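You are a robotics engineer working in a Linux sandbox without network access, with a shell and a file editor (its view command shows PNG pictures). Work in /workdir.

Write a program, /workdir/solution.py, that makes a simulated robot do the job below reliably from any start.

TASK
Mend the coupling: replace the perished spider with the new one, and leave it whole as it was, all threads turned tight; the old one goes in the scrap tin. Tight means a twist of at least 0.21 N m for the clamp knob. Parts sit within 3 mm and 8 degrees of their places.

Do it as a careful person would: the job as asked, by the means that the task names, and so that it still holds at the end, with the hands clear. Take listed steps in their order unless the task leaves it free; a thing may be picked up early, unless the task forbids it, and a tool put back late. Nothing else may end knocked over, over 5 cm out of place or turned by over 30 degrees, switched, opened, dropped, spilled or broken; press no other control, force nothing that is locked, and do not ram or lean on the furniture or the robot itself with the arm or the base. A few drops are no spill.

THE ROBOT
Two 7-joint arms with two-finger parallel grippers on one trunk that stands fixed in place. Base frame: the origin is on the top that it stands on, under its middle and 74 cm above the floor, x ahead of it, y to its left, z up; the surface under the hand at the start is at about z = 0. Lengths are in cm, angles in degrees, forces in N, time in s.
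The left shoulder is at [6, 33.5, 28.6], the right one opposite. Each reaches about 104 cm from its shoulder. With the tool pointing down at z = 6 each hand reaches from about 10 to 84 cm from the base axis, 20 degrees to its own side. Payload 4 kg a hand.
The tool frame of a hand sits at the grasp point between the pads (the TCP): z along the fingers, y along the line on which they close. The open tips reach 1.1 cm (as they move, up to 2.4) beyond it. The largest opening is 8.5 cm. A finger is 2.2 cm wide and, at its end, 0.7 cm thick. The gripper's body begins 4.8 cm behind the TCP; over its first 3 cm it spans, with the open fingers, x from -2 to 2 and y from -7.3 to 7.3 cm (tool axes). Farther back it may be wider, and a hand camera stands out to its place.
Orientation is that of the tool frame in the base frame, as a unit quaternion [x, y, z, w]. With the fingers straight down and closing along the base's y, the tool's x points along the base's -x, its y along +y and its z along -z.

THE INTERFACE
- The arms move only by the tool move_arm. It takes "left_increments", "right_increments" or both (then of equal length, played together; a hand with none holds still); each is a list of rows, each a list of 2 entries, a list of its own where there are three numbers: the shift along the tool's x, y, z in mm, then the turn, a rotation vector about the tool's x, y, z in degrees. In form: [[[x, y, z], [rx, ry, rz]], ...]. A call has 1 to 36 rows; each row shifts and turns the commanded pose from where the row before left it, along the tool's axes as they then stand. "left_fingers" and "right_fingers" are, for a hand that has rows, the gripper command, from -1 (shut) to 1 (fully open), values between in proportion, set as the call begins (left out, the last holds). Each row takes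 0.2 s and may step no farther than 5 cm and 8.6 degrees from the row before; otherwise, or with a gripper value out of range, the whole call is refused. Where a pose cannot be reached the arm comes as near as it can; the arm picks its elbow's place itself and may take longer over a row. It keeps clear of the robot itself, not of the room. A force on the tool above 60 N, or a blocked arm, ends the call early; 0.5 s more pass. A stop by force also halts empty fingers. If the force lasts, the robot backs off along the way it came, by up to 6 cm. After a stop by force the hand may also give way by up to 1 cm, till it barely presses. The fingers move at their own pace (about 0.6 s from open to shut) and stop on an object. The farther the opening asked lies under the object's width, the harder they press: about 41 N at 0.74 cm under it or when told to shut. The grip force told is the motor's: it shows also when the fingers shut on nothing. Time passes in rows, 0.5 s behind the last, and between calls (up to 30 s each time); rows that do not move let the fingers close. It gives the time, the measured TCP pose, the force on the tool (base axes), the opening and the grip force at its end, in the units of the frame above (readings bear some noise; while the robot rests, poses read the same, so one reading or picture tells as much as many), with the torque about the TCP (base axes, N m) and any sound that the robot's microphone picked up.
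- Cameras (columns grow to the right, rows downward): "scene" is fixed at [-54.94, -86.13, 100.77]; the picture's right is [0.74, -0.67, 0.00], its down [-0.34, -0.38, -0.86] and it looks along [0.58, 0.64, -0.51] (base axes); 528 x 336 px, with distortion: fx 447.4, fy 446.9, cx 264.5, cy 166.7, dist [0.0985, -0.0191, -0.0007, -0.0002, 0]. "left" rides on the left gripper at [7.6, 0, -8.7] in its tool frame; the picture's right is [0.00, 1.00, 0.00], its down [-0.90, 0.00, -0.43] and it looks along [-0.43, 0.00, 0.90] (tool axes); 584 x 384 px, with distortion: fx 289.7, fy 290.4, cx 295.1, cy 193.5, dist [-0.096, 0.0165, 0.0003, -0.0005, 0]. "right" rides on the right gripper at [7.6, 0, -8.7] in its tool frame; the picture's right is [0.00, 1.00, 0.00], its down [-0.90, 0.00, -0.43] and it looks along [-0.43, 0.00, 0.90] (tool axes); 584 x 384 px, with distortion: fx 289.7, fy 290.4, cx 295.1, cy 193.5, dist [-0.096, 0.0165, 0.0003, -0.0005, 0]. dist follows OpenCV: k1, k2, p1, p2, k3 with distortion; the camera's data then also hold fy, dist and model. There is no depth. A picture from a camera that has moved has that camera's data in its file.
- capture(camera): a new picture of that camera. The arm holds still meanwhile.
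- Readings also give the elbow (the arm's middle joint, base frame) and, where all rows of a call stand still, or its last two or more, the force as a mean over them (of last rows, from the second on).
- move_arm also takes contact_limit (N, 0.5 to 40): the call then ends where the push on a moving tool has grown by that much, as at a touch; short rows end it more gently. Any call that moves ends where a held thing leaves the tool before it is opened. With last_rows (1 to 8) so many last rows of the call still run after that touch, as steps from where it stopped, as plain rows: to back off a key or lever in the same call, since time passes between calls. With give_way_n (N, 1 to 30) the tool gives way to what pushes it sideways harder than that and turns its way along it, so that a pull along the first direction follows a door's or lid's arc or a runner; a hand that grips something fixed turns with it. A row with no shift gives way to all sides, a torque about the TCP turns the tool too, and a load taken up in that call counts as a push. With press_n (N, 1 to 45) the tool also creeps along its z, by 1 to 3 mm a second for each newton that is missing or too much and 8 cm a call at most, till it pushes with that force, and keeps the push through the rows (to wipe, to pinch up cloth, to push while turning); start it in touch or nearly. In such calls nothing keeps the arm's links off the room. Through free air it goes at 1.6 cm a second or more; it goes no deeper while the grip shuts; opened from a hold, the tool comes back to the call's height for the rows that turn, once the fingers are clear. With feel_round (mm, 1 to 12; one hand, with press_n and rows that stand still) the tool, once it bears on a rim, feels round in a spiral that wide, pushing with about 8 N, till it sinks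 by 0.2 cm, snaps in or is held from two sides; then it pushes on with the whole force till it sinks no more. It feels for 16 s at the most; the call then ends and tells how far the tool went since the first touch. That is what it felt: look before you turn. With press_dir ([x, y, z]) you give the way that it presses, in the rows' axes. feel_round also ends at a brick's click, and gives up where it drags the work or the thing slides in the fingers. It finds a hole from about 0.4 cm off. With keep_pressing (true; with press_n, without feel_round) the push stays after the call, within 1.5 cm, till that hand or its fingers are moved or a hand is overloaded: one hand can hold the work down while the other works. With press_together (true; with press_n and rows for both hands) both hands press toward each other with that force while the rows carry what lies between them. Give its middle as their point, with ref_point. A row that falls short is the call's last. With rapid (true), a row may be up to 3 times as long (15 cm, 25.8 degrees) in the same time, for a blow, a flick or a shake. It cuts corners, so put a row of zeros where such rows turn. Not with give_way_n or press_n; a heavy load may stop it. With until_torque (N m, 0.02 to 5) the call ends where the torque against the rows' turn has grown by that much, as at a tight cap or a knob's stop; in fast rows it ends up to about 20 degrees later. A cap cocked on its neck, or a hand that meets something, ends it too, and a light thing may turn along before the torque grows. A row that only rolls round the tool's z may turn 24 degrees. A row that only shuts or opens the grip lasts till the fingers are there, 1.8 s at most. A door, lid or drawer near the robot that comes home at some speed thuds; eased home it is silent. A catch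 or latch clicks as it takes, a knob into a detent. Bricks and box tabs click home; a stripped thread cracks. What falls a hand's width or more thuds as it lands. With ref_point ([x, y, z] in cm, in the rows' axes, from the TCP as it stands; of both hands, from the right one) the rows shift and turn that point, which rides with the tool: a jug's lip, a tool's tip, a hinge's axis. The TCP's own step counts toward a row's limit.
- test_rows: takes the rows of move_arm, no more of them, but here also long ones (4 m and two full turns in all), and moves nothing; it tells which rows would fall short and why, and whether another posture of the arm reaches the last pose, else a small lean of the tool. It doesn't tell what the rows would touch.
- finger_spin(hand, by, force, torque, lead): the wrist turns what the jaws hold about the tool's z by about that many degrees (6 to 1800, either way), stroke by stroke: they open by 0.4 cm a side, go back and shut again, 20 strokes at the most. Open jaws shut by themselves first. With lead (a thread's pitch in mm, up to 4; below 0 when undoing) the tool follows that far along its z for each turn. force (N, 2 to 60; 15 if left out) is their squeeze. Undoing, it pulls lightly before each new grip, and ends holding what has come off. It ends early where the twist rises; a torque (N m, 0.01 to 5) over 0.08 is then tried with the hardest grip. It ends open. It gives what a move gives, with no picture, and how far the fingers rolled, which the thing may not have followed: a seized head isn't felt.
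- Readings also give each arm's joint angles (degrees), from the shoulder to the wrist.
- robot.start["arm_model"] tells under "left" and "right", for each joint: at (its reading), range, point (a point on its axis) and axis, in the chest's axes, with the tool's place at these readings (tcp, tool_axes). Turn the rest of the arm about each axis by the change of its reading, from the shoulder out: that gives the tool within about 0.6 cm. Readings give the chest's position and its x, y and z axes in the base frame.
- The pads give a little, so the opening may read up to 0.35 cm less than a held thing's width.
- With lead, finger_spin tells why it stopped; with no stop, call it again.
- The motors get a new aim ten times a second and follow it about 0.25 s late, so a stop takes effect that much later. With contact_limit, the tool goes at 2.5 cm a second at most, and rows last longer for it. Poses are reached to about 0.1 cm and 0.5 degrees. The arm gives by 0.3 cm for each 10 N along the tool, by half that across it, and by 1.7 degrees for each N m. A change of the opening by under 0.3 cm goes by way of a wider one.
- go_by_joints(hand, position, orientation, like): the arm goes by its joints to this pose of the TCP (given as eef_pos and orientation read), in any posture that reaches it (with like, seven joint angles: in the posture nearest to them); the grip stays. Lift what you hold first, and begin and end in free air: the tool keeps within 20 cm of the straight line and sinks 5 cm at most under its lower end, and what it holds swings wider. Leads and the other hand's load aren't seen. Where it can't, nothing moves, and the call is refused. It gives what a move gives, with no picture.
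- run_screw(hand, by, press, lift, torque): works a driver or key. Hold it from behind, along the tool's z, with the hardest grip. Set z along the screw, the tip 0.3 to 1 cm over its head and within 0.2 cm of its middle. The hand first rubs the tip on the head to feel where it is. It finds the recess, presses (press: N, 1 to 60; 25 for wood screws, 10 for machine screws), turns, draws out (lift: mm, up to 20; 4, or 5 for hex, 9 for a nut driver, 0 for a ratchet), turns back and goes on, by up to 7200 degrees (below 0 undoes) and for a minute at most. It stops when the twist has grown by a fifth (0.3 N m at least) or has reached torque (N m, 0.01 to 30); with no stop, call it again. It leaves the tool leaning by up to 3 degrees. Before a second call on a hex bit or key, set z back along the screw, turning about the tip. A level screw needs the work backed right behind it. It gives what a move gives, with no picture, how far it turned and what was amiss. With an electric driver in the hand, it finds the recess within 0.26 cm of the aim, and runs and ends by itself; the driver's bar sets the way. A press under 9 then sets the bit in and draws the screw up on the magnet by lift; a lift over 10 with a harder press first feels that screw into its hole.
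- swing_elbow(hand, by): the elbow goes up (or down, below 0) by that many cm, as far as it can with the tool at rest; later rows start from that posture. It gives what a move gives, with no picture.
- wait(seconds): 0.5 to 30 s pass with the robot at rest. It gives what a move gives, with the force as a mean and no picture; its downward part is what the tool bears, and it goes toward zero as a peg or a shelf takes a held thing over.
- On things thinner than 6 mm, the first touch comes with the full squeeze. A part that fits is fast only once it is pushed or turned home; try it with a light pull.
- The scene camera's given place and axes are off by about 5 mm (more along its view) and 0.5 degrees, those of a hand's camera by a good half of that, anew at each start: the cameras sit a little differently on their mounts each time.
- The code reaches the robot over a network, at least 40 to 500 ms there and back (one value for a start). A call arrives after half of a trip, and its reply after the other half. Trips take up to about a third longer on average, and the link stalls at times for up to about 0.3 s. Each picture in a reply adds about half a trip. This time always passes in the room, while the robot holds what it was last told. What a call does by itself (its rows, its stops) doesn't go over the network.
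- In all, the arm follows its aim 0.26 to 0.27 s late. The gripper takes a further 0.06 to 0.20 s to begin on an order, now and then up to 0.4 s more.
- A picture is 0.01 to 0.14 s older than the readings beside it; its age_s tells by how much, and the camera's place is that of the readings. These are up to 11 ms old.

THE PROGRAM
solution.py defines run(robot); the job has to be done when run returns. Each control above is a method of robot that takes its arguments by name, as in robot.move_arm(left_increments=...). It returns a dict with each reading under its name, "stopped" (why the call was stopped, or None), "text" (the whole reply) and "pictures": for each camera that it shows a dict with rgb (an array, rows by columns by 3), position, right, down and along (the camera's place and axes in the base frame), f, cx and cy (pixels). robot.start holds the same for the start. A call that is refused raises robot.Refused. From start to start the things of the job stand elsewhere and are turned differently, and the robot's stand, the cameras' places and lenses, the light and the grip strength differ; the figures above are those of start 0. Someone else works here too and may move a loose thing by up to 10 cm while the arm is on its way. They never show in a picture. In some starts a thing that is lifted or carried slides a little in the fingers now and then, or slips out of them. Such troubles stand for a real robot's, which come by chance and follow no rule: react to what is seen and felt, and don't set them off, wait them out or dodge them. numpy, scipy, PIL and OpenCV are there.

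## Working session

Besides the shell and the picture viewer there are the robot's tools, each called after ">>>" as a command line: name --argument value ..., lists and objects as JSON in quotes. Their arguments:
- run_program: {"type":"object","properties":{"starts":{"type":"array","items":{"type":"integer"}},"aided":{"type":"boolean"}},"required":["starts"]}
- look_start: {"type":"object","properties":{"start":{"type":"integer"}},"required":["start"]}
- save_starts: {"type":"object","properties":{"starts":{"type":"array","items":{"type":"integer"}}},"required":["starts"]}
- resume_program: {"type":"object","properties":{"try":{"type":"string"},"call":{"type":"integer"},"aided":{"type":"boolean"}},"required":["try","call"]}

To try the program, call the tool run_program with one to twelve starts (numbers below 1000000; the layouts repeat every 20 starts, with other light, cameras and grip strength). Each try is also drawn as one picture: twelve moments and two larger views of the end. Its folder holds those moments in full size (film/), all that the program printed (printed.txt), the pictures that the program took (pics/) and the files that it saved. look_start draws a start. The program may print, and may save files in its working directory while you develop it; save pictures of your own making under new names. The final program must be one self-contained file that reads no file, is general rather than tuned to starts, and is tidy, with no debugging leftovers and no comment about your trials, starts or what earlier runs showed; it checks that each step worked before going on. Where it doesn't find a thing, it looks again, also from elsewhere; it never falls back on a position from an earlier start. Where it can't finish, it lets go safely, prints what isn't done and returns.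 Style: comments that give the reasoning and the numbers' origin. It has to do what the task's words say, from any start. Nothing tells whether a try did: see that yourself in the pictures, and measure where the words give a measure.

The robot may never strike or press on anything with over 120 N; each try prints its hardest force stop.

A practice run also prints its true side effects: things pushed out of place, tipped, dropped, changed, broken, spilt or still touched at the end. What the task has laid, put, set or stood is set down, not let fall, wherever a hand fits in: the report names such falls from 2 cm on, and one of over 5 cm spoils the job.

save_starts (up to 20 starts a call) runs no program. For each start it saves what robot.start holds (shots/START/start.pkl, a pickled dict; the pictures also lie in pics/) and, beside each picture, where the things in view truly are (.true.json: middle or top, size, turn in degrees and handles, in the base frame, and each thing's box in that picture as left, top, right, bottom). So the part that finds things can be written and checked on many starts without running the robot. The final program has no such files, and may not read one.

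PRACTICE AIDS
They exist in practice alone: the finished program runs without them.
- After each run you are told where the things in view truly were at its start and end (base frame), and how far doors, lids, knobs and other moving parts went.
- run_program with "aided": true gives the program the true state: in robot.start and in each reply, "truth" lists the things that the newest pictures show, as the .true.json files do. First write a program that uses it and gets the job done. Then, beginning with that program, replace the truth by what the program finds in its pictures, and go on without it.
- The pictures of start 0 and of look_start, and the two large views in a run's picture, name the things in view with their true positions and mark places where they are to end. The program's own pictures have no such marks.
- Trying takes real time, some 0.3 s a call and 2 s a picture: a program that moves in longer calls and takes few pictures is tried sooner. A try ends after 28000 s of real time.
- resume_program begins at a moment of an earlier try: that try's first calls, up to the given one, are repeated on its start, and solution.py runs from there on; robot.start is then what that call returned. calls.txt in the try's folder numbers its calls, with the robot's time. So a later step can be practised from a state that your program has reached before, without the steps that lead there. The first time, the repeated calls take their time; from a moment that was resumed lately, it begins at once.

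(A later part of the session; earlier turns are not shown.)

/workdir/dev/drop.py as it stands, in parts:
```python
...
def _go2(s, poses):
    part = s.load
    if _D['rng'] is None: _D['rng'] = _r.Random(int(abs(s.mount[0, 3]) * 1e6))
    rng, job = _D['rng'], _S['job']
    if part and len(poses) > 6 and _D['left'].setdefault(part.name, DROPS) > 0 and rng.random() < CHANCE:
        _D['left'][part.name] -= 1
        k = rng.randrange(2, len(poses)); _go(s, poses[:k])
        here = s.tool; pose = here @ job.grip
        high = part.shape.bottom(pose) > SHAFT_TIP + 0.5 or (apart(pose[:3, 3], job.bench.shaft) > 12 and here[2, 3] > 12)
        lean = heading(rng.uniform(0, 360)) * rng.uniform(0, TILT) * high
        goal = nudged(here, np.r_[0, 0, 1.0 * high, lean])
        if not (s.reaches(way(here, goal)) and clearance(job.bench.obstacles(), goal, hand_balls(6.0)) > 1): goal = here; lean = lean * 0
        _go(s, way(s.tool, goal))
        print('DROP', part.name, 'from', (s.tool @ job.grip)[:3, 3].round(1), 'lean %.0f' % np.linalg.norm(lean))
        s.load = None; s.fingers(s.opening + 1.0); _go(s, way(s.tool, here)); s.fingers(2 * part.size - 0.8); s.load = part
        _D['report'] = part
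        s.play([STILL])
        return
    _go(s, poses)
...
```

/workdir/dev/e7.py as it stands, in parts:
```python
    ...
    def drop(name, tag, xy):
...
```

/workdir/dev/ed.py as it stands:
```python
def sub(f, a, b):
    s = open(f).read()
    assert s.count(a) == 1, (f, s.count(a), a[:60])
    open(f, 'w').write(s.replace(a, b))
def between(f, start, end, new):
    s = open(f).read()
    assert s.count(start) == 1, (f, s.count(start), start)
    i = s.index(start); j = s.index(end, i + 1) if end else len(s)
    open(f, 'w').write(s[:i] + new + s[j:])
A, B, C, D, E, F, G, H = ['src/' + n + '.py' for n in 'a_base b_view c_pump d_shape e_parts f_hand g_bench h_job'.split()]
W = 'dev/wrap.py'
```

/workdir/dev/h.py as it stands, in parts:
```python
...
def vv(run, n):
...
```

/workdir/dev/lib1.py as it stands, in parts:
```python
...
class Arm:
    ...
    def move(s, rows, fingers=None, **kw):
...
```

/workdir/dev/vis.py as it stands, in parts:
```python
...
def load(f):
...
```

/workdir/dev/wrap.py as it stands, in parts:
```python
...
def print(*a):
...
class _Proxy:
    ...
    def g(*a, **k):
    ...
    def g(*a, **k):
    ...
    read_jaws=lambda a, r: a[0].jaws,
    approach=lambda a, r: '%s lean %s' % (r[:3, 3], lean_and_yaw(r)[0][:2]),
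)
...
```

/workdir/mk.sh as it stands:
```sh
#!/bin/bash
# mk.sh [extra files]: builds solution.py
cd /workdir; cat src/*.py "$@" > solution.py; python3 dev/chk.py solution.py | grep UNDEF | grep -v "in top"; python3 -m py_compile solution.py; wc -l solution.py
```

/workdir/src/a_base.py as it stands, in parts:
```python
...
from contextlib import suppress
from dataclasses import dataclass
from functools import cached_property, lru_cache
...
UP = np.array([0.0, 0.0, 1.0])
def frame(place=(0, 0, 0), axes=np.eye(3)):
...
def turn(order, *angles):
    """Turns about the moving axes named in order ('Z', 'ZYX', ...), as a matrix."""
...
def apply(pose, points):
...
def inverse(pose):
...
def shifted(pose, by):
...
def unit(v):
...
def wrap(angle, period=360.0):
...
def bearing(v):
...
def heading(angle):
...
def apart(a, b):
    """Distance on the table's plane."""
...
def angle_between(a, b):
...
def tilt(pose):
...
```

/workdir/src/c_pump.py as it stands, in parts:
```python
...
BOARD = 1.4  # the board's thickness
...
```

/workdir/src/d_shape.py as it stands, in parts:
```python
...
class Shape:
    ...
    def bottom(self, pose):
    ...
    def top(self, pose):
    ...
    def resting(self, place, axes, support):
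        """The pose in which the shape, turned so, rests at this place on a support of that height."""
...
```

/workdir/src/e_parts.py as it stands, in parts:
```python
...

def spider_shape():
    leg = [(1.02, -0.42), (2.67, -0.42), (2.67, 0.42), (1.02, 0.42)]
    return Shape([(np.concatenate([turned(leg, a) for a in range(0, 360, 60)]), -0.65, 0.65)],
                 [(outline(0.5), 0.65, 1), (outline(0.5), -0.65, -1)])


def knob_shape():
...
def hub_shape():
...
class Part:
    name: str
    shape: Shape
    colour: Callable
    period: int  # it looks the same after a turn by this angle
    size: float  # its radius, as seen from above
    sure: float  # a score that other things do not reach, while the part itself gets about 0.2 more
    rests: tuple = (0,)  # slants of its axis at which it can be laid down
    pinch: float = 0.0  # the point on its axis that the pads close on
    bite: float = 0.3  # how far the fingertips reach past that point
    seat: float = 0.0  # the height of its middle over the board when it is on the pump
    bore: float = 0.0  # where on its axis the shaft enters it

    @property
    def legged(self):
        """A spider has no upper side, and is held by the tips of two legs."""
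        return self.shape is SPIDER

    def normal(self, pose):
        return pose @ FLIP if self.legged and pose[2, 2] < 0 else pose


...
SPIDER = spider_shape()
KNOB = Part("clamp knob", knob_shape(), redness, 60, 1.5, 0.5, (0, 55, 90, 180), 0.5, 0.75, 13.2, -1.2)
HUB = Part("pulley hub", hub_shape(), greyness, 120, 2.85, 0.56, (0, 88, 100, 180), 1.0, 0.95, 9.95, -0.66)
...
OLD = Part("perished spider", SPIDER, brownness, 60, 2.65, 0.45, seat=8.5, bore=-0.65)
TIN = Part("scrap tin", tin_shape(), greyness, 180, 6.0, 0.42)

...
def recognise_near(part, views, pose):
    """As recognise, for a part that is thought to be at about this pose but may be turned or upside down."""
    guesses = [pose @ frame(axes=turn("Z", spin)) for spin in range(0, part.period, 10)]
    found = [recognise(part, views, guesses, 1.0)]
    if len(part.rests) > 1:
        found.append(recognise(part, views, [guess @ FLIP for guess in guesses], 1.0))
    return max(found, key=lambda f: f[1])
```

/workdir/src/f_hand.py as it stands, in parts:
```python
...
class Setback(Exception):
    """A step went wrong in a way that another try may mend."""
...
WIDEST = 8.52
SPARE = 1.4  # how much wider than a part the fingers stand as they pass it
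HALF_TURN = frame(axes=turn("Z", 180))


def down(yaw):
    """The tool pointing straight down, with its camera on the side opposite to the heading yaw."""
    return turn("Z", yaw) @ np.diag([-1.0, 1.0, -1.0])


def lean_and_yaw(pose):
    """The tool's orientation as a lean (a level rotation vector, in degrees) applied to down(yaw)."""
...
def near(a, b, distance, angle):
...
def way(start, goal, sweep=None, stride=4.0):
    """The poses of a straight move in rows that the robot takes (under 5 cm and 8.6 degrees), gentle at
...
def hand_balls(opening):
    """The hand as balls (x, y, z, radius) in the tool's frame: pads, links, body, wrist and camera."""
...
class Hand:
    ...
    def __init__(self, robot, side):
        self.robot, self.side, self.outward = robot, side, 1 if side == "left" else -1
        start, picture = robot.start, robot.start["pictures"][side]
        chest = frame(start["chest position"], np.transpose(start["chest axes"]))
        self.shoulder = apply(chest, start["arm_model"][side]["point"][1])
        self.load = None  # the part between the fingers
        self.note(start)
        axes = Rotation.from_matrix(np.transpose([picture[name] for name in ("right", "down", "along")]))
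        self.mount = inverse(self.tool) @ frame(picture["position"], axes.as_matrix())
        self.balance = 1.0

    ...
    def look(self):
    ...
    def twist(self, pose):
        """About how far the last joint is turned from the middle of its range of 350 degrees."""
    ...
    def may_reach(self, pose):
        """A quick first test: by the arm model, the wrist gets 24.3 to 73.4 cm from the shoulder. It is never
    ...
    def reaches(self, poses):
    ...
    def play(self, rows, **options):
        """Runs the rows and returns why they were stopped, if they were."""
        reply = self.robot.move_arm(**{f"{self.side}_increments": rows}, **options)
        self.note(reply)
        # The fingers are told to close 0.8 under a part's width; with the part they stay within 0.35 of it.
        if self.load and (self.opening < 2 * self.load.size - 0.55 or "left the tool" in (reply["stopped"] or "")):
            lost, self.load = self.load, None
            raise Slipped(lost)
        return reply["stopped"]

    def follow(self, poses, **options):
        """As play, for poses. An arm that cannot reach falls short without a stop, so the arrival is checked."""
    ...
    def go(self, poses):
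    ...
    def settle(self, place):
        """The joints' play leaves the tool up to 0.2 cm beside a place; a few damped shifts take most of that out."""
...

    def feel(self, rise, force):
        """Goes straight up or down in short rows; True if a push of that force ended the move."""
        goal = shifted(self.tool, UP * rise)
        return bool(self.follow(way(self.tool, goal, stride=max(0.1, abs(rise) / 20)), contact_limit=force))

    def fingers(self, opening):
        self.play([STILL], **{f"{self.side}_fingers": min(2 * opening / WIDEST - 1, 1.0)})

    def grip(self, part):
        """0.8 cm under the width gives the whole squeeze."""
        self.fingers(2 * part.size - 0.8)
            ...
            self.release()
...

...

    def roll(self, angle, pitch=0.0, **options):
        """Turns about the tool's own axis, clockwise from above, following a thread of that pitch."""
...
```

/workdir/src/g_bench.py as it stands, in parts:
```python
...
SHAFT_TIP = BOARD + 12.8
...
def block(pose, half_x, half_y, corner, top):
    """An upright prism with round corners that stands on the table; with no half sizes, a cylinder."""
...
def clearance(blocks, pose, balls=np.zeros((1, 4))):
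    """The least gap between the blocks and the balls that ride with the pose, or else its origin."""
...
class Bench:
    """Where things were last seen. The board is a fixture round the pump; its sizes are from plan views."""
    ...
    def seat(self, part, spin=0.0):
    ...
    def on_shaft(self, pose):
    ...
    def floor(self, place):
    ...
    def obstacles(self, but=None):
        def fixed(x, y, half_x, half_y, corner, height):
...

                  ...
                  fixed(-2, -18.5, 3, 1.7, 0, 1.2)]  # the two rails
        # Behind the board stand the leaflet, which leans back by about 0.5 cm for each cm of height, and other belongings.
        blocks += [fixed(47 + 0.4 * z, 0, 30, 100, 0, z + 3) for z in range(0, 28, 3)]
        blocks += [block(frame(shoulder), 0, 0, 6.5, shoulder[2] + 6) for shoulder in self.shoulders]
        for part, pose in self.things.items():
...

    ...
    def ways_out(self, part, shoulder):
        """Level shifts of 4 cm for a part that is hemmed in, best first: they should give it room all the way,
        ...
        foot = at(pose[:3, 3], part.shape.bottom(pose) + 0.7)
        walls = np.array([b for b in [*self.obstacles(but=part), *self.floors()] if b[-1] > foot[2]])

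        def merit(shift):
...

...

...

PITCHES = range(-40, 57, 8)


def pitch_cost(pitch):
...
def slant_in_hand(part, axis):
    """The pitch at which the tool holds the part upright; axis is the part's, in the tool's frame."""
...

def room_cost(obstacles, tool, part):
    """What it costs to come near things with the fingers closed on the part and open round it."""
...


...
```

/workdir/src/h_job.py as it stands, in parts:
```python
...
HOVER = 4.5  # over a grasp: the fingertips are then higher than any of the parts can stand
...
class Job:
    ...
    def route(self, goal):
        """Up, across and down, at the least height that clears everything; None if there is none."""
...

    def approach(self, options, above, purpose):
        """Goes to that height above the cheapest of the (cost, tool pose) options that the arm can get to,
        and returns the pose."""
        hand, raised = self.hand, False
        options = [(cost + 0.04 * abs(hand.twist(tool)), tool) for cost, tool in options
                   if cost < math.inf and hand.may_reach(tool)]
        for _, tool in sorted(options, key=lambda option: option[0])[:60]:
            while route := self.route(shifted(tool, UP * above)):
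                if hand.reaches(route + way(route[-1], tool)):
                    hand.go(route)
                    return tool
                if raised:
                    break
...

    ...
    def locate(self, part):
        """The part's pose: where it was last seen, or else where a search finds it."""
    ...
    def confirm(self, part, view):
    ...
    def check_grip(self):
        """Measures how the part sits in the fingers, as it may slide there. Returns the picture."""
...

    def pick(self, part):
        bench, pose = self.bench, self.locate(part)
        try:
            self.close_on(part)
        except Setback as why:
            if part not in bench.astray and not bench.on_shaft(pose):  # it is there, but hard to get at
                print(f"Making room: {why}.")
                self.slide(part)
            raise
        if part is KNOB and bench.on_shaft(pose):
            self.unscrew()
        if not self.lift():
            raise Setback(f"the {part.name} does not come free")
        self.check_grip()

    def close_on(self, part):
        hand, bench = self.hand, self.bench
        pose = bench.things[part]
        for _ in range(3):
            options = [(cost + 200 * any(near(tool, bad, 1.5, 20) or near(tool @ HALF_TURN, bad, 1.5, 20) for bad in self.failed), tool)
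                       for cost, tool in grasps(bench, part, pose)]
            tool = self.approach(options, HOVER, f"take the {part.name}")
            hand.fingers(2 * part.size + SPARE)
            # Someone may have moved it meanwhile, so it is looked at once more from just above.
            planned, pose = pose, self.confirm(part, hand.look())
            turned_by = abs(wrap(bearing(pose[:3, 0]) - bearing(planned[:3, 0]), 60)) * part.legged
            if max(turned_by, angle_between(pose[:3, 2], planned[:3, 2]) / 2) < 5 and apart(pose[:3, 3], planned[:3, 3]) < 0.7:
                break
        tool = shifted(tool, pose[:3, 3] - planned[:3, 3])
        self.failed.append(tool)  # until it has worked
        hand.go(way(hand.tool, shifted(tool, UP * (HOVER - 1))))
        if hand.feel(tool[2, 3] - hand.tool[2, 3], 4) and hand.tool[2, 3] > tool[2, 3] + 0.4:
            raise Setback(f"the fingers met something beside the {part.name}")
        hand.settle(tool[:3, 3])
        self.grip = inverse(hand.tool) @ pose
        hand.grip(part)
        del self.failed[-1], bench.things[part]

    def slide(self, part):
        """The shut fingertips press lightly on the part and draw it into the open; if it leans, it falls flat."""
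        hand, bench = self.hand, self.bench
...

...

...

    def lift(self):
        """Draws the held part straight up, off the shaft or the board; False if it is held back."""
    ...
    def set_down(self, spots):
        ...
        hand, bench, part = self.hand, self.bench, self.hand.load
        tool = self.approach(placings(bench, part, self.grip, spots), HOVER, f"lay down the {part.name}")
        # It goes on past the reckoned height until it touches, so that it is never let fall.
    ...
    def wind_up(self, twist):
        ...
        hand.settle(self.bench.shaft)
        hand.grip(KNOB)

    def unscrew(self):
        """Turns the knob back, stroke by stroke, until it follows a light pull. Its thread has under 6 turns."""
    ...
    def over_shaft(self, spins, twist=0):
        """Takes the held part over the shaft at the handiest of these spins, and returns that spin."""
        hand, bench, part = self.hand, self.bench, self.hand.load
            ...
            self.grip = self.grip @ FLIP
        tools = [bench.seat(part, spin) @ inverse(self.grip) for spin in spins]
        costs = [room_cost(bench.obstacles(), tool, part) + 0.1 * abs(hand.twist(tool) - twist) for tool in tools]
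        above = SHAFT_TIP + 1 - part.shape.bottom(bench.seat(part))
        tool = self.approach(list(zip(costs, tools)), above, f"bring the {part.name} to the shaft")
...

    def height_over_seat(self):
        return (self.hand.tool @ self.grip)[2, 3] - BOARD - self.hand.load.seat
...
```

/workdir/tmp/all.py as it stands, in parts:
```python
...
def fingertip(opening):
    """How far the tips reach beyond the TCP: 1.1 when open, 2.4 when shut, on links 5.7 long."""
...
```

```bash
cd /workdir; python3 - <<'E'
exec(open('dev/ed.py').read())
between(G,"        # Behind the board stand the leaflet","        blocks += [block(frame(shoulder)",'''        # The leaflet stands 17.2 to 19.4 behind the shaft, and so behind any part that has fallen at its foot.
        # It leans back by 0.5 cm for each cm of height; the other belongings stand farther back still.
        fallen = apply(inverse(self.pump), self.things[but][:3, 3])[0] + 0.8 * but.size if but in self.things else 0
        blocks += [fixed(np.clip(fallen, 17.2, 19.4) + 0.45 * z + 30, 0, 30, 100, 0, z) for z in np.arange(0, 27, BOARD)]
''')
sub(G,'''        walls = np.array([b for b in [*self.obstacles(but=part), *self.floors()] if b[-1] > foot[2]])
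''','''        walls = np.array([*self.obstacles(but=part), *(floor for floor in self.floors() if floor[-1] > pose[2, 3])])
''')
between(G,"def room_cost(",None,'''def room_cost(obstacles, tool, width):
    """What it costs to come near things with the fingers closed on that width and open round it."""
    gap = min(clearance(obstacles, tool, hand_balls(opening)) for opening in (width, loose(width)))
    return 15 * max(1.2 - gap, 0) if gap > 0.1 else math.inf


def holds(part, pose):
    """(point, closing line, width, makeshift) for each way to pinch the part. The proper one is across its middle.
    Makeshift ones need less room beside it, but serve only to carry it into the open."""
    axis, pinch = pose[:3, 2], apply(pose, UP * part.pinch)
    level = unit(np.cross(axis, UP)) if abs(axis[2]) < 0.999 and not part.legged else pose[:3, 0]
    for angle in range(0, 360, 60 if part.legged else 15):
        across = Rotation.from_rotvec(math.radians(angle) * axis).apply(level)
        yield pinch, across, 2 * part.size, False
        if part.legged:  # by the sides of one leg
            yield from [(pinch + LEG_CLEAR * across, side * np.cross(axis, across), LEG_WIDTH, True) for side in (-1, 1)]
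        else:  # with the very tips of the fingers
            yield pinch + 0.6 * UP, across, 2 * part.size, True
    length = part.shape.top(frame()) - part.shape.bottom(frame())
    yield from [(apply(pose, point), side * axis, length, True) for point in part.ends for side in (-1, 1)]


def grasps(bench, part, pose):
    """(cost, tool pose, width, makeshift) for each way to take the part; the cost counts how upright it can then be laid."""
    obstacles, floors = bench.obstacles(but=part), bench.floors()
    for point, closing, width, makeshift in holds(part, pose):
        ahead = steepest(closing)
        for pitch in PITCHES if abs(closing[2]) < 0.55 else ():
            axes = np.transpose([np.cross(closing, ahead), closing, ahead]) @ turn("Y", pitch)
            tool = frame(point - (fingertip(width) - part.bite) * axes[:, 2], axes)
            if width == LEG_WIDTH:  # the whole pad, 2.2 wide, has to stay out of the narrow root of the gaps
                leg = unit(point - pose[:3, 3])
                if leg @ axes[:, 2] > 0.1:
                    continue
                tool = shifted(tool, leg * (np.abs(leg @ axes) @ (1.1, 0, part.bite)))
            # A pitched pad comes down corner first, so it is held that much higher.
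            higher = max(0.25 - clearance(floors, tool, hand_balls(width)), 0)
            if higher < 0.3 + 1.1 * abs(axes[2, 0]) * (not makeshift):
                tool = shifted(tool, UP * higher)
                slant = slant_in_hand(part, pose[:3, 2] @ axes)
                then = 150 if makeshift else min(rest + pitch_cost(wrap(slant - side * rest)) for rest in part.rests for side in (-1, 1))
                yield pitch_cost(pitch) + then + 60 * abs(closing[2]) + room_cost(obstacles, tool, width), tool, width, makeshift


def placings(bench, part, grip, width, spots):
    """(cost, tool pose) for each way to lay the part down at one of the spots; grip is its pose in the hand."""
    obstacles, axis, rests = bench.obstacles(), grip[:3, 2], part.rests
    if abs(axis[1]) > 0.7:  # held by its ends, it can only be laid on its side
        axis, rests = -UP, (0, 20)
    elif part.legged and axis[2] > 0:
        axis = -axis
    closing = unit((0, 1, 0) - axis * axis[1])
    held = np.transpose([np.cross(closing, axis), closing, axis])  # the part's axis and the closing line, in the tool
    for slant, yaw in itertools.product({side * rest for rest in rests for side in (-1, 1)}, range(0, 360, 15)):
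        axes = turn("ZY", yaw, slant) @ held.T
        pitch = math.degrees(math.atan2(axes[2, 0], -axes[2, 2]))
        for cost, place in spots if pitch_cost(pitch) < math.inf else ():
            tool = part.shape.resting(place, axes @ grip[:3, :3], bench.floor(place)) @ inverse(grip)
            yield cost + abs(slant) + pitch_cost(pitch) + room_cost(obstacles, tool, width), tool
''')
sub(G,"PITCHES = range(-40, 57, 8)\n","PITCHES = range(-40, 57, 8)\nLEG_CLEAR = 1.65  # from this radius on, the gap between two legs takes a fingertip\n")
sub(E,'''def spider_shape():
    leg = [(1.02, -0.42), (2.67, -0.42), (2.67, 0.42), (1.02, 0.42)]
''','''LEG_WIDTH = 0.84


def spider_shape():
    leg = np.array([(1.02, -1), (2.67, -1), (2.67, 1), (1.02, 1)]) * (1, LEG_WIDTH / 2)
''')
sub(E,"    bore: float = 0.0  # where on its axis the shaft enters it\n","    bore: float = 0.0  # where on its axis the shaft enters it\n    ends: tuple = ()  # points at which it can be pinched along its axis\n")
between(E,"KNOB = Part(","TIN = Part(",'''KNOB = Part("clamp knob", knob_shape(), redness, period=60, size=1.5, sure=0.5, rests=(0, 55, 90, 180),
            pinch=0.5, bite=0.75, seat=13.2, bore=-1.2, ends=((0, 0, 0),))
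HUB = Part("pulley hub", hub_shape(), greyness, period=120, size=2.85, sure=0.56, rests=(0, 88, 100, 180),
           pinch=1.0, bite=0.95, seat=9.95, bore=-0.66, ends=tuple(2 * heading(a) for a in (0, 120, 240)))
NEW = Part("new spider", SPIDER, yellowness, period=60, size=2.65, sure=0.45, rests=(0, 30, 55), seat=8.5, bore=-0.65)
OLD = replace(NEW, name="perished spider", colour=brownness)
''')
sub(E,'greyness, 180, 6.0, 0.42)','greyness, period=180, size=6.0, sure=0.42)')
sub(E,"    if len(part.rests) > 1:","    if part in (KNOB, HUB):")
sub(A,"from dataclasses import dataclass","from dataclasses import dataclass, replace")
# hand
sub(F,'''SPARE = 1.4  # how much wider than a part the fingers stand as they pass it
''','')
sub(F,'''def down(yaw):''','''def loose(width):
    """The opening with which the fingers pass something of this width."""
    return width + min(width, 1.4)


def steepest(closing):
    """The way down that is square to the closing line: along it the open pads slip over what lies between them."""
    return unit(closing * closing[2] - UP)


def over(tool, height):
    return shifted(tool, -height * steepest(tool[:3, 1]))


def down(yaw):''')
sub(F,"        self.load = None  # the part between the fingers\n","        self.load, self.width = None, 0.0  # the part between the fingers, and its width there\n")
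sub(F,"self.opening < 2 * self.load.size - 0.55","self.opening < self.width - 0.55")
between(F,"    def feel(self, rise, force):","    def fingers(",'''    def feel(self, rise, force, along=UP):
        """Goes straight up or down in short rows; True if a push of that force ended the move."""
        goal = shifted(self.tool, along * rise)
        return bool(self.follow(way(self.tool, goal, stride=max(0.1, abs(rise) / 20)), contact_limit=force))

''')
between(F,"    def grip(self, part):","    def roll(",'''    def grip(self, part, width):
        """0.8 cm under the width gives the whole squeeze."""
        self.fingers(width - 0.8)
        self.load, self.width = part, width
        if abs(self.opening - width) > 0.5:
            self.release()
            raise Setback(f"the fingers did not close on the {part.name}")

    def release(self):
        self.load = None
        self.fingers(loose(max(self.opening, self.width)))

''')
# job
between(H,"    def approach(self, options, above, purpose):","                if raised:",'''    def approach(self, options, above, purpose):
        """Each option begins with a cost and a tool pose. Goes to that height over the cheapest one that the arm
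        can get to, and returns that option without its cost."""
        hand, raised = self.hand, False
        options = [option for option in options if option[0] < math.inf and hand.may_reach(option[1])]
        for _, tool, *more in sorted(options, key=lambda option: option[0] + 0.04 * abs(hand.twist(option[1])))[:60]:
            while route := self.route(over(tool, above)):
                if hand.reaches(route + way(route[-1], tool)):
                    hand.go(route)
                    return (tool, *more) if more else tool
''')
between(H,"    def pick(self, part):","    def slide(self, part):",'''    def pick(self, part):
        bench, pose = self.bench, self.locate(part)
        try:
            makeshift = self.close_on(part)
        except Setback as why:
            if part not in bench.astray and not bench.on_shaft(pose):  # it is there, but hard to get at
                print(f"Making room: {why}.")
                self.slide(part)
            raise
        if part is KNOB and bench.on_shaft(pose):
            self.unscrew()
        if not self.lift():
            raise Setback(f"the {part.name} does not come free")
        if makeshift:
            raise Setback(f"the {part.name} has to be laid in the open first")
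        self.check_grip()

    def close_on(self, part):
        """Closes the fingers on the part; True if that could only be done in a makeshift hold."""
        hand, bench = self.hand, self.bench
        pose = bench.things[part]

        def has_failed(tool):
            return any(near(either, bad, 1.5, 20) for bad in self.failed for either in (tool, tool @ HALF_TURN))

        for _ in range(3):
            options = [(cost + 200 * has_failed(tool), tool, *more) for cost, tool, *more in grasps(bench, part, pose)]
            tool, width, makeshift = self.approach(options, HOVER, f"take the {part.name}")
            hand.fingers(loose(2 * part.size))
            # Someone may have moved it meanwhile, so it is looked at once more from just above.
            planned, pose = pose, self.confirm(part, hand.look())
            turned_by = abs(wrap(bearing(pose[:3, 0]) - bearing(planned[:3, 0]), 60)) * part.legged
            if max(turned_by, angle_between(pose[:3, 2], planned[:3, 2]) / 2) < 5 and apart(pose[:3, 3], planned[:3, 3]) < 0.7:
                break
        tool = shifted(tool, pose[:3, 3] - planned[:3, 3])
        if makeshift:
            hand.fingers(loose(width))
        hand.go(way(hand.tool, over(tool, HOVER - 1)))
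        try:
            if hand.feel(HOVER - 1, 4, steepest(tool[:3, 1])) and hand.tool[2, 3] > tool[2, 3] + 0.4:
                raise Setback(f"the fingers met something beside the {part.name}")
            hand.settle(tool[:3, 3])
            self.grip = inverse(hand.tool) @ pose
            hand.grip(part, width)
        except Setback:
            self.failed.append(tool)
            hand.go(way(hand.tool, over(hand.tool, HOVER), stride=2))
            raise
        del bench.things[part]
        return makeshift

''')
sub(H,"placings(bench, part, self.grip, spots)","placings(bench, part, self.grip, hand.width, spots)")
sub(H,"        hand.grip(KNOB)","        hand.grip(KNOB, hand.width)")
between(H,"        tools = [bench.seat(part, spin) @ inverse(self.grip) for spin in spins]","    def height_over_seat",'''        tools = {spin: bench.seat(part, spin) @ inverse(self.grip) for spin in spins}
        options = [(room_cost(bench.obstacles(), tool, hand.width) + 0.1 * abs(hand.twist(tool) - twist), tool)
                   for tool in tools.values()]
        self.approach(options, SHAFT_TIP + 1 - part.shape.bottom(bench.seat(part)), f"bring the {part.name} to the shaft")

''')
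sub(H,'''"""Takes the held part over the shaft at the handiest of these spins, and returns that spin."""''','''"""Takes the held part over the shaft at the handiest of these spins."""''')
sub(H,'''        tools = {spin: bench.seat(part, spin) @ inverse(self.grip) for spin in spins}
        options = [(room_cost(bench.obstacles(), tool, hand.width) + 0.1 * abs(hand.twist(tool) - twist), tool)
                   for tool in tools.values()]
''','''        tools = [bench.seat(part, spin) @ inverse(self.grip) for spin in spins]
        options = [(room_cost(bench.obstacles(), tool, hand.width) + 0.1 * abs(hand.twist(tool) - twist), tool) for tool in tools]
''')
sub(W,"approach=lambda a, r: '%s lean %s' % (r[:3, 3], lean_and_yaw(r)[0][:2]),","approach=lambda a, r: (lambda t, *m: '%s lean %s %s' % (t[:3, 3], lean_and_yaw(t)[0][:2], m or ''))(*(r if isinstance(r, tuple) else (r,))),")
sub('dev/drop.py',"s.fingers(2 * part.size - 0.8)","s.fingers(s.width - 0.8)")
E
grep -n SPARE src/*.py; ./mk.sh dev/wrap.py dev/drop.py
cat > tmp/t1.py <<'E'
exec(open('dev/h.py').read())
v=vv('020_start3',30); sh=[np.array([6,33.5,28.6]),np.array([6,-33.5,28.6])]
class Fake(Hand):
    def __init__(s): s.shoulder=sh[0]
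h=Fake()
def show(name,part,pose):
    b=Bench(frame((29.5,29,1.4)),sh); b.things={TIN:frame((38,9,2.8)),part:pose}
    t=time.time(); o=sorted([g for g in grasps(b,part,pose) if g[0]<math.inf and h.may_reach(g[1])],key=lambda g:g[0])
    print(name,len(o),'proper',sum(not g[3] for g in o),'t %.1f'%(time.time()-t),[(round(g[0]),round(g[2],1),g[3],round(float(g[1][2,1]),2),round(180-tilt(g[1]))) for g in o[:2]+[g for g in o if g[3]][:1]], b.ways_out(part,sh[0])[0][:2].round(1))
R=lambda p,xy,a,s: p.shape.resting(xy,a,s)
for yaw in (0,15,30):
    show('edge spider',OLD,frame((46,18.3,1.65),turn('YZ',24,yaw)))
    show('lean tin',OLD,frame((41.2,17.2,3.3),turn('XZ',-37,yaw)))
    show('tin corner',OLD,R(OLD,(40.2,12.2),turn('Z',yaw),1.8))
    show('standing',OLD,R(OLD,(47.5,30),turn('YZ',-65,yaw),0))
show('knob gutter side',KNOB,R(KNOB,(46.6,30),turn('X',90),0))
show('knob gutter up',KNOB,R(KNOB,(46.6,30),turn('X',0),0))
show('knob tin wall',KNOB,R(KNOB,(41.1,9),turn('X',90),1.8))
show('knob tin corner',KNOB,R(KNOB,(41.1,13.1),turn('X',0),1.8))
show('knob cleat',KNOB,R(KNOB,(29.5,38.2),turn('Y',90),1.4))
show('hub gutter side',HUB,R(HUB,(46.5,30),turn('X',90),0.8))
show('hub pump side',HUB,R(HUB,(29.5,39.2),turn('Y',90),1.4))
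show('hub tin corner',HUB,R(HUB,(39.8,11.8),turn('Y',0),1.8))
show('hub near base',HUB,R(HUB,(16,33),turn('Y',180),1.4))
show('knob near base',KNOB,R(KNOB,(12.5,28),turn('Y',0),0))
show('spider near base',NEW,R(NEW,(17,33),turn('Y',0),1.4))
show('free',NEW,R(NEW,(27,50),turn('Y',0),1.4))
show('free',HUB,R(HUB,(27,50),turn('Y',180),1.4))
E
OMP_NUM_THREADS=1 python3 tmp/t1.py
```

```text
1673 solution.py
edge spider 6 proper 1 t 0.2 [(87, 5.3, False, -0.2, 41), (152, 0.8, True, -0.0, 8), (152, 0.8, True, -0.0, 8)] [-3.5  2. ]
lean tin 37 proper 24 t 0.1 [(15, 5.3, False, -0.0, 24), (16, 5.3, False, -0.0, 32), (183, 0.8, True, 0.3, 18)] [0. 4.]
tin corner 12 proper 0 t 0.2 [(150, 0.8, True, 0.0, 0), (150, 0.8, True, 0.0, 0), (150, 0.8, True, 0.0, 0)] [-2.8 -2.8]
standing 7 proper 4 t 0.1 [(67, 5.3, False, 0.45, 35), (67, 5.3, False, -0.45, 35), (160, 0.8, True, 0.0, 24)] [-4.  0.]
edge spider 5 proper 1 t 0.1 [(41, 5.3, False, 0.11, 17), (171, 0.8, True, -0.11, 10), (171, 0.8, True, -0.11, 10)] [-3.5  2. ]
lean tin 35 proper 20 t 0.1 [(34, 5.3, False, 0.16, 26), (35, 5.3, False, 0.16, 33), (174, 0.8, True, -0.16, 9)] [0. 4.]
tin corner 14 proper 0 t 0.1 [(153, 0.8, True, 0.0, 8), (153, 0.8, True, 0.0, 8), (153, 0.8, True, 0.0, 8)] [-2.8 -2.8]
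standing 4 proper 2 t 0.1 [(57, 5.3, False, -0.23, 27), (66, 5.3, False, -0.23, 21), (174, 0.8, True, 0.23, 21)] [-4.  0.]
edge spider 8 proper 2 t 0.2 [(29, 5.3, False, 0.0, 16), (46, 5.3, False, 0.0, 24), (167, 0.8, True, 0.2, 20)] [-3.5  2. ]
lean tin 44 proper 26 t 0.1 [(43, 5.3, False, -0.3, 36), (44, 5.3, False, -0.3, 29), (162, 0.8, True, -0.0, 0)] [0. 4.]
tin corner 12 proper 0 t 0.1 [(150, 0.8, True, 0.0, 0), (150, 0.8, True, 0.0, 0), (150, 0.8, True, 0.0, 0)] [-2.8 -2.8]
standing 7 proper 2 t 0.1 [(45, 5.3, False, -0.0, 24), (55, 5.3, False, -0.0, 16), (188, 0.8, True, -0.45, 31)] [-4.  0.]
knob gutter side 0 proper 0 t 0.1 [] [-4.  0.]
knob gutter up 1 proper 0 t 0.4 [(168, 3.0, True, 0.0, 24), (168, 3.0, True, 0.0, 24)] [-0. -4.]
knob tin wall 9 proper 0 t 0.2 [(163, np.float64(2.4), True, 0.0, 0), (165, np.float64(2.4), True, 0.0, 8), (163, np.float64(2.4), True, 0.0, 0)] [-3.9  1. ]
knob tin corner 0 proper 0 t 0.5 [] [-2.8 -2.8]
knob cleat 6 proper 0 t 0.2 [(164, np.float64(2.4), True, 0.0, 8), (167, np.float64(2.4), True, -0.0, 16), (164, np.float64(2.4), True, 0.0, 8)] [1.  3.9]
hub gutter side 17 proper 0 t 0.3 [(154, np.float64(4.0), True, 0.0, 8), (154, np.float64(4.0), True, 0.0, 16), (154, np.float64(4.0), True, 0.0, 8)] [-4.  0.]
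hub pump side 22 proper 0 t 0.3 [(150, np.float64(4.0), True, -0.0, 0), (150, np.float64(4.0), True, 0.0, 0), (150, np.float64(4.0), True, -0.0, 0)] [1.  3.9]
hub tin corner 33 proper 0 t 0.5 [(165, 5.7, True, 0.0, 8), (165, 5.7, True, 0.0, 0), (165, 5.7, True, 0.0, 8)] [-2.  -3.5]
hub near base 4 proper 2 t 0.5 [(151, 5.7, False, 0.0, 32), (153, 5.7, False, 0.0, 40), (177, 5.7, True, 0.0, 32)] [2.  3.5]
knob near base 6 proper 5 t 0.4 [(48, 3.0, False, 0.0, 32), (51, 3.0, False, 0.0, 32), (190, 3.0, True, 0.0, 40)] [-2.  -3.5]
spider near base 2 proper 2 t 0.1 [(42, 5.3, False, 0.0, 32), (67, 5.3, False, 0.0, 40)] [1.  3.9]
free 51 proper 28 t 0.2 [(0, 5.3, False, 0.0, 0), (0, 5.3, False, 0.0, 0), (150, 0.8, True, 0.0, 0)] [0. 4.]
free 232 proper 116 t 0.6 [(144, 5.7, False, 0.0, 24), (144, 5.7, False, 0.0, 24), (150, 5.7, True, 0.0, 0)] [0. 4.]
```

```bash
cd /workdir; python3 - <<'E'
exec(open('dev/ed.py').read())
sub(G,'''    """What it costs to come near things with the fingers closed on that width and open round it."""
    gap = min(clearance(obstacles, tool, hand_balls(opening)) for opening in (width, loose(width)))
    return 15 * max(1.2 - gap, 0) if gap > 0.1 else math.inf
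''','''    """What it costs to come near things with the fingers closed on that width and open round it. The blocks
    are drawn generously and the last of the way is felt, so a seeming graze is allowed as a last resort."""
    gap = min(clearance(obstacles, tool, hand_balls(opening)) for opening in (width, loose(width)))
    return 15 * max(1.2 - gap, 0) + LAST_RESORT * (gap < 0.1) if gap > -0.25 else math.inf
''')
sub(G,"LEG_CLEAR = 1.65","MAKESHIFT, LAST_RESORT = 300, 500  # costs: those of proper grasps stay under 250\nLEG_CLEAR = 1.65")
sub(G,"then = 150 if makeshift else min(rest + pitch_cost(wrap(slant - side * rest)) for rest in part.rests for side in (-1, 1))",
"then = min(rest + pitch_cost(wrap(slant - side * rest)) for rest in part.rests for side in (-1, 1))\n                then = MAKESHIFT if makeshift else then")
sub(G,"    yield from [(apply(pose, point), side * axis, length, True) for point in part.ends for side in (-1, 1)]",
"    for point, higher, side in itertools.product(part.ends, (0, 0.6), (-1, 1)):\n        yield apply(pose, point) + higher * UP, side * axis, length, True")
sub(H,"cost + 200 * has_failed(tool)","cost + LAST_RESORT * has_failed(tool)")
E
OMP_NUM_THREADS=1 python3 tmp/t1.py | grep "knob\|hub" | cut -c1-150; sed -i 's/^DROPS, CHANCE, TILT = .*/DROPS, CHANCE, TILT = 2, 0.6, 25/' dev/drop.py; ./mk.sh dev/wrap.py dev/drop.py
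```

```text
knob gutter side 3 proper 0 t 0.2 [(321, np.float64(2.4), True, 0.0, 24), (824, np.float64(2.4), True, 0.0, 16), (321, np.float64(2.4), True, 0.0, 24)
knob gutter up 11 proper 5 t 0.4 [(318, 3.0, True, 0.0, 24), (528, 3.0, False, 0.0, 16), (318, 3.0, True, 0.0, 24)] [-0. -4.]
knob tin wall 20 proper 0 t 0.2 [(312, np.float64(2.4), True, 0.0, 0), (313, np.float64(2.4), True, 0.0, 0), (312, np.float64(2.4), True, 0.0, 0)] [-3
knob tin corner 0 proper 0 t 0.5 [] [-2.8 -2.8]
knob cleat 14 proper 0 t 0.3 [(311, np.float64(2.4), True, 0.0, 8), (312, np.float64(2.4), True, -0.0, 16), (311, np.float64(2.4), True, 0.0, 8)] [1. 
hub gutter side 50 proper 6 t 0.4 [(302, np.float64(4.0), True, 0.0, 8), (304, np.float64(4.0), True, 0.0, 8), (302, np.float64(4.0), True, 0.0, 8)] [
hub pump side 59 proper 5 t 0.4 [(300, np.float64(4.0), True, -0.0, 0), (300, np.float64(4.0), True, 0.0, 0), (300, np.float64(4.0), True, -0.0, 0)] [
hub tin corner 206 proper 46 t 0.6 [(315, 5.7, True, 0.0, 8), (315, 5.7, True, 0.0, 0), (315, 5.7, True, 0.0, 8)] [-2.  -3.5]
hub near base 6 proper 3 t 0.5 [(151, 5.7, False, 0.0, 32), (153, 5.7, False, 0.0, 40), (327, 5.7, True, 0.0, 32)] [2.  3.5]
knob near base 6 proper 5 t 0.4 [(48, 3.0, False, 0.0, 32), (51, 3.0, False, 0.0, 32), (340, 3.0, True, 0.0, 40)] [-2.  -3.5]
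1677 solution.py
```

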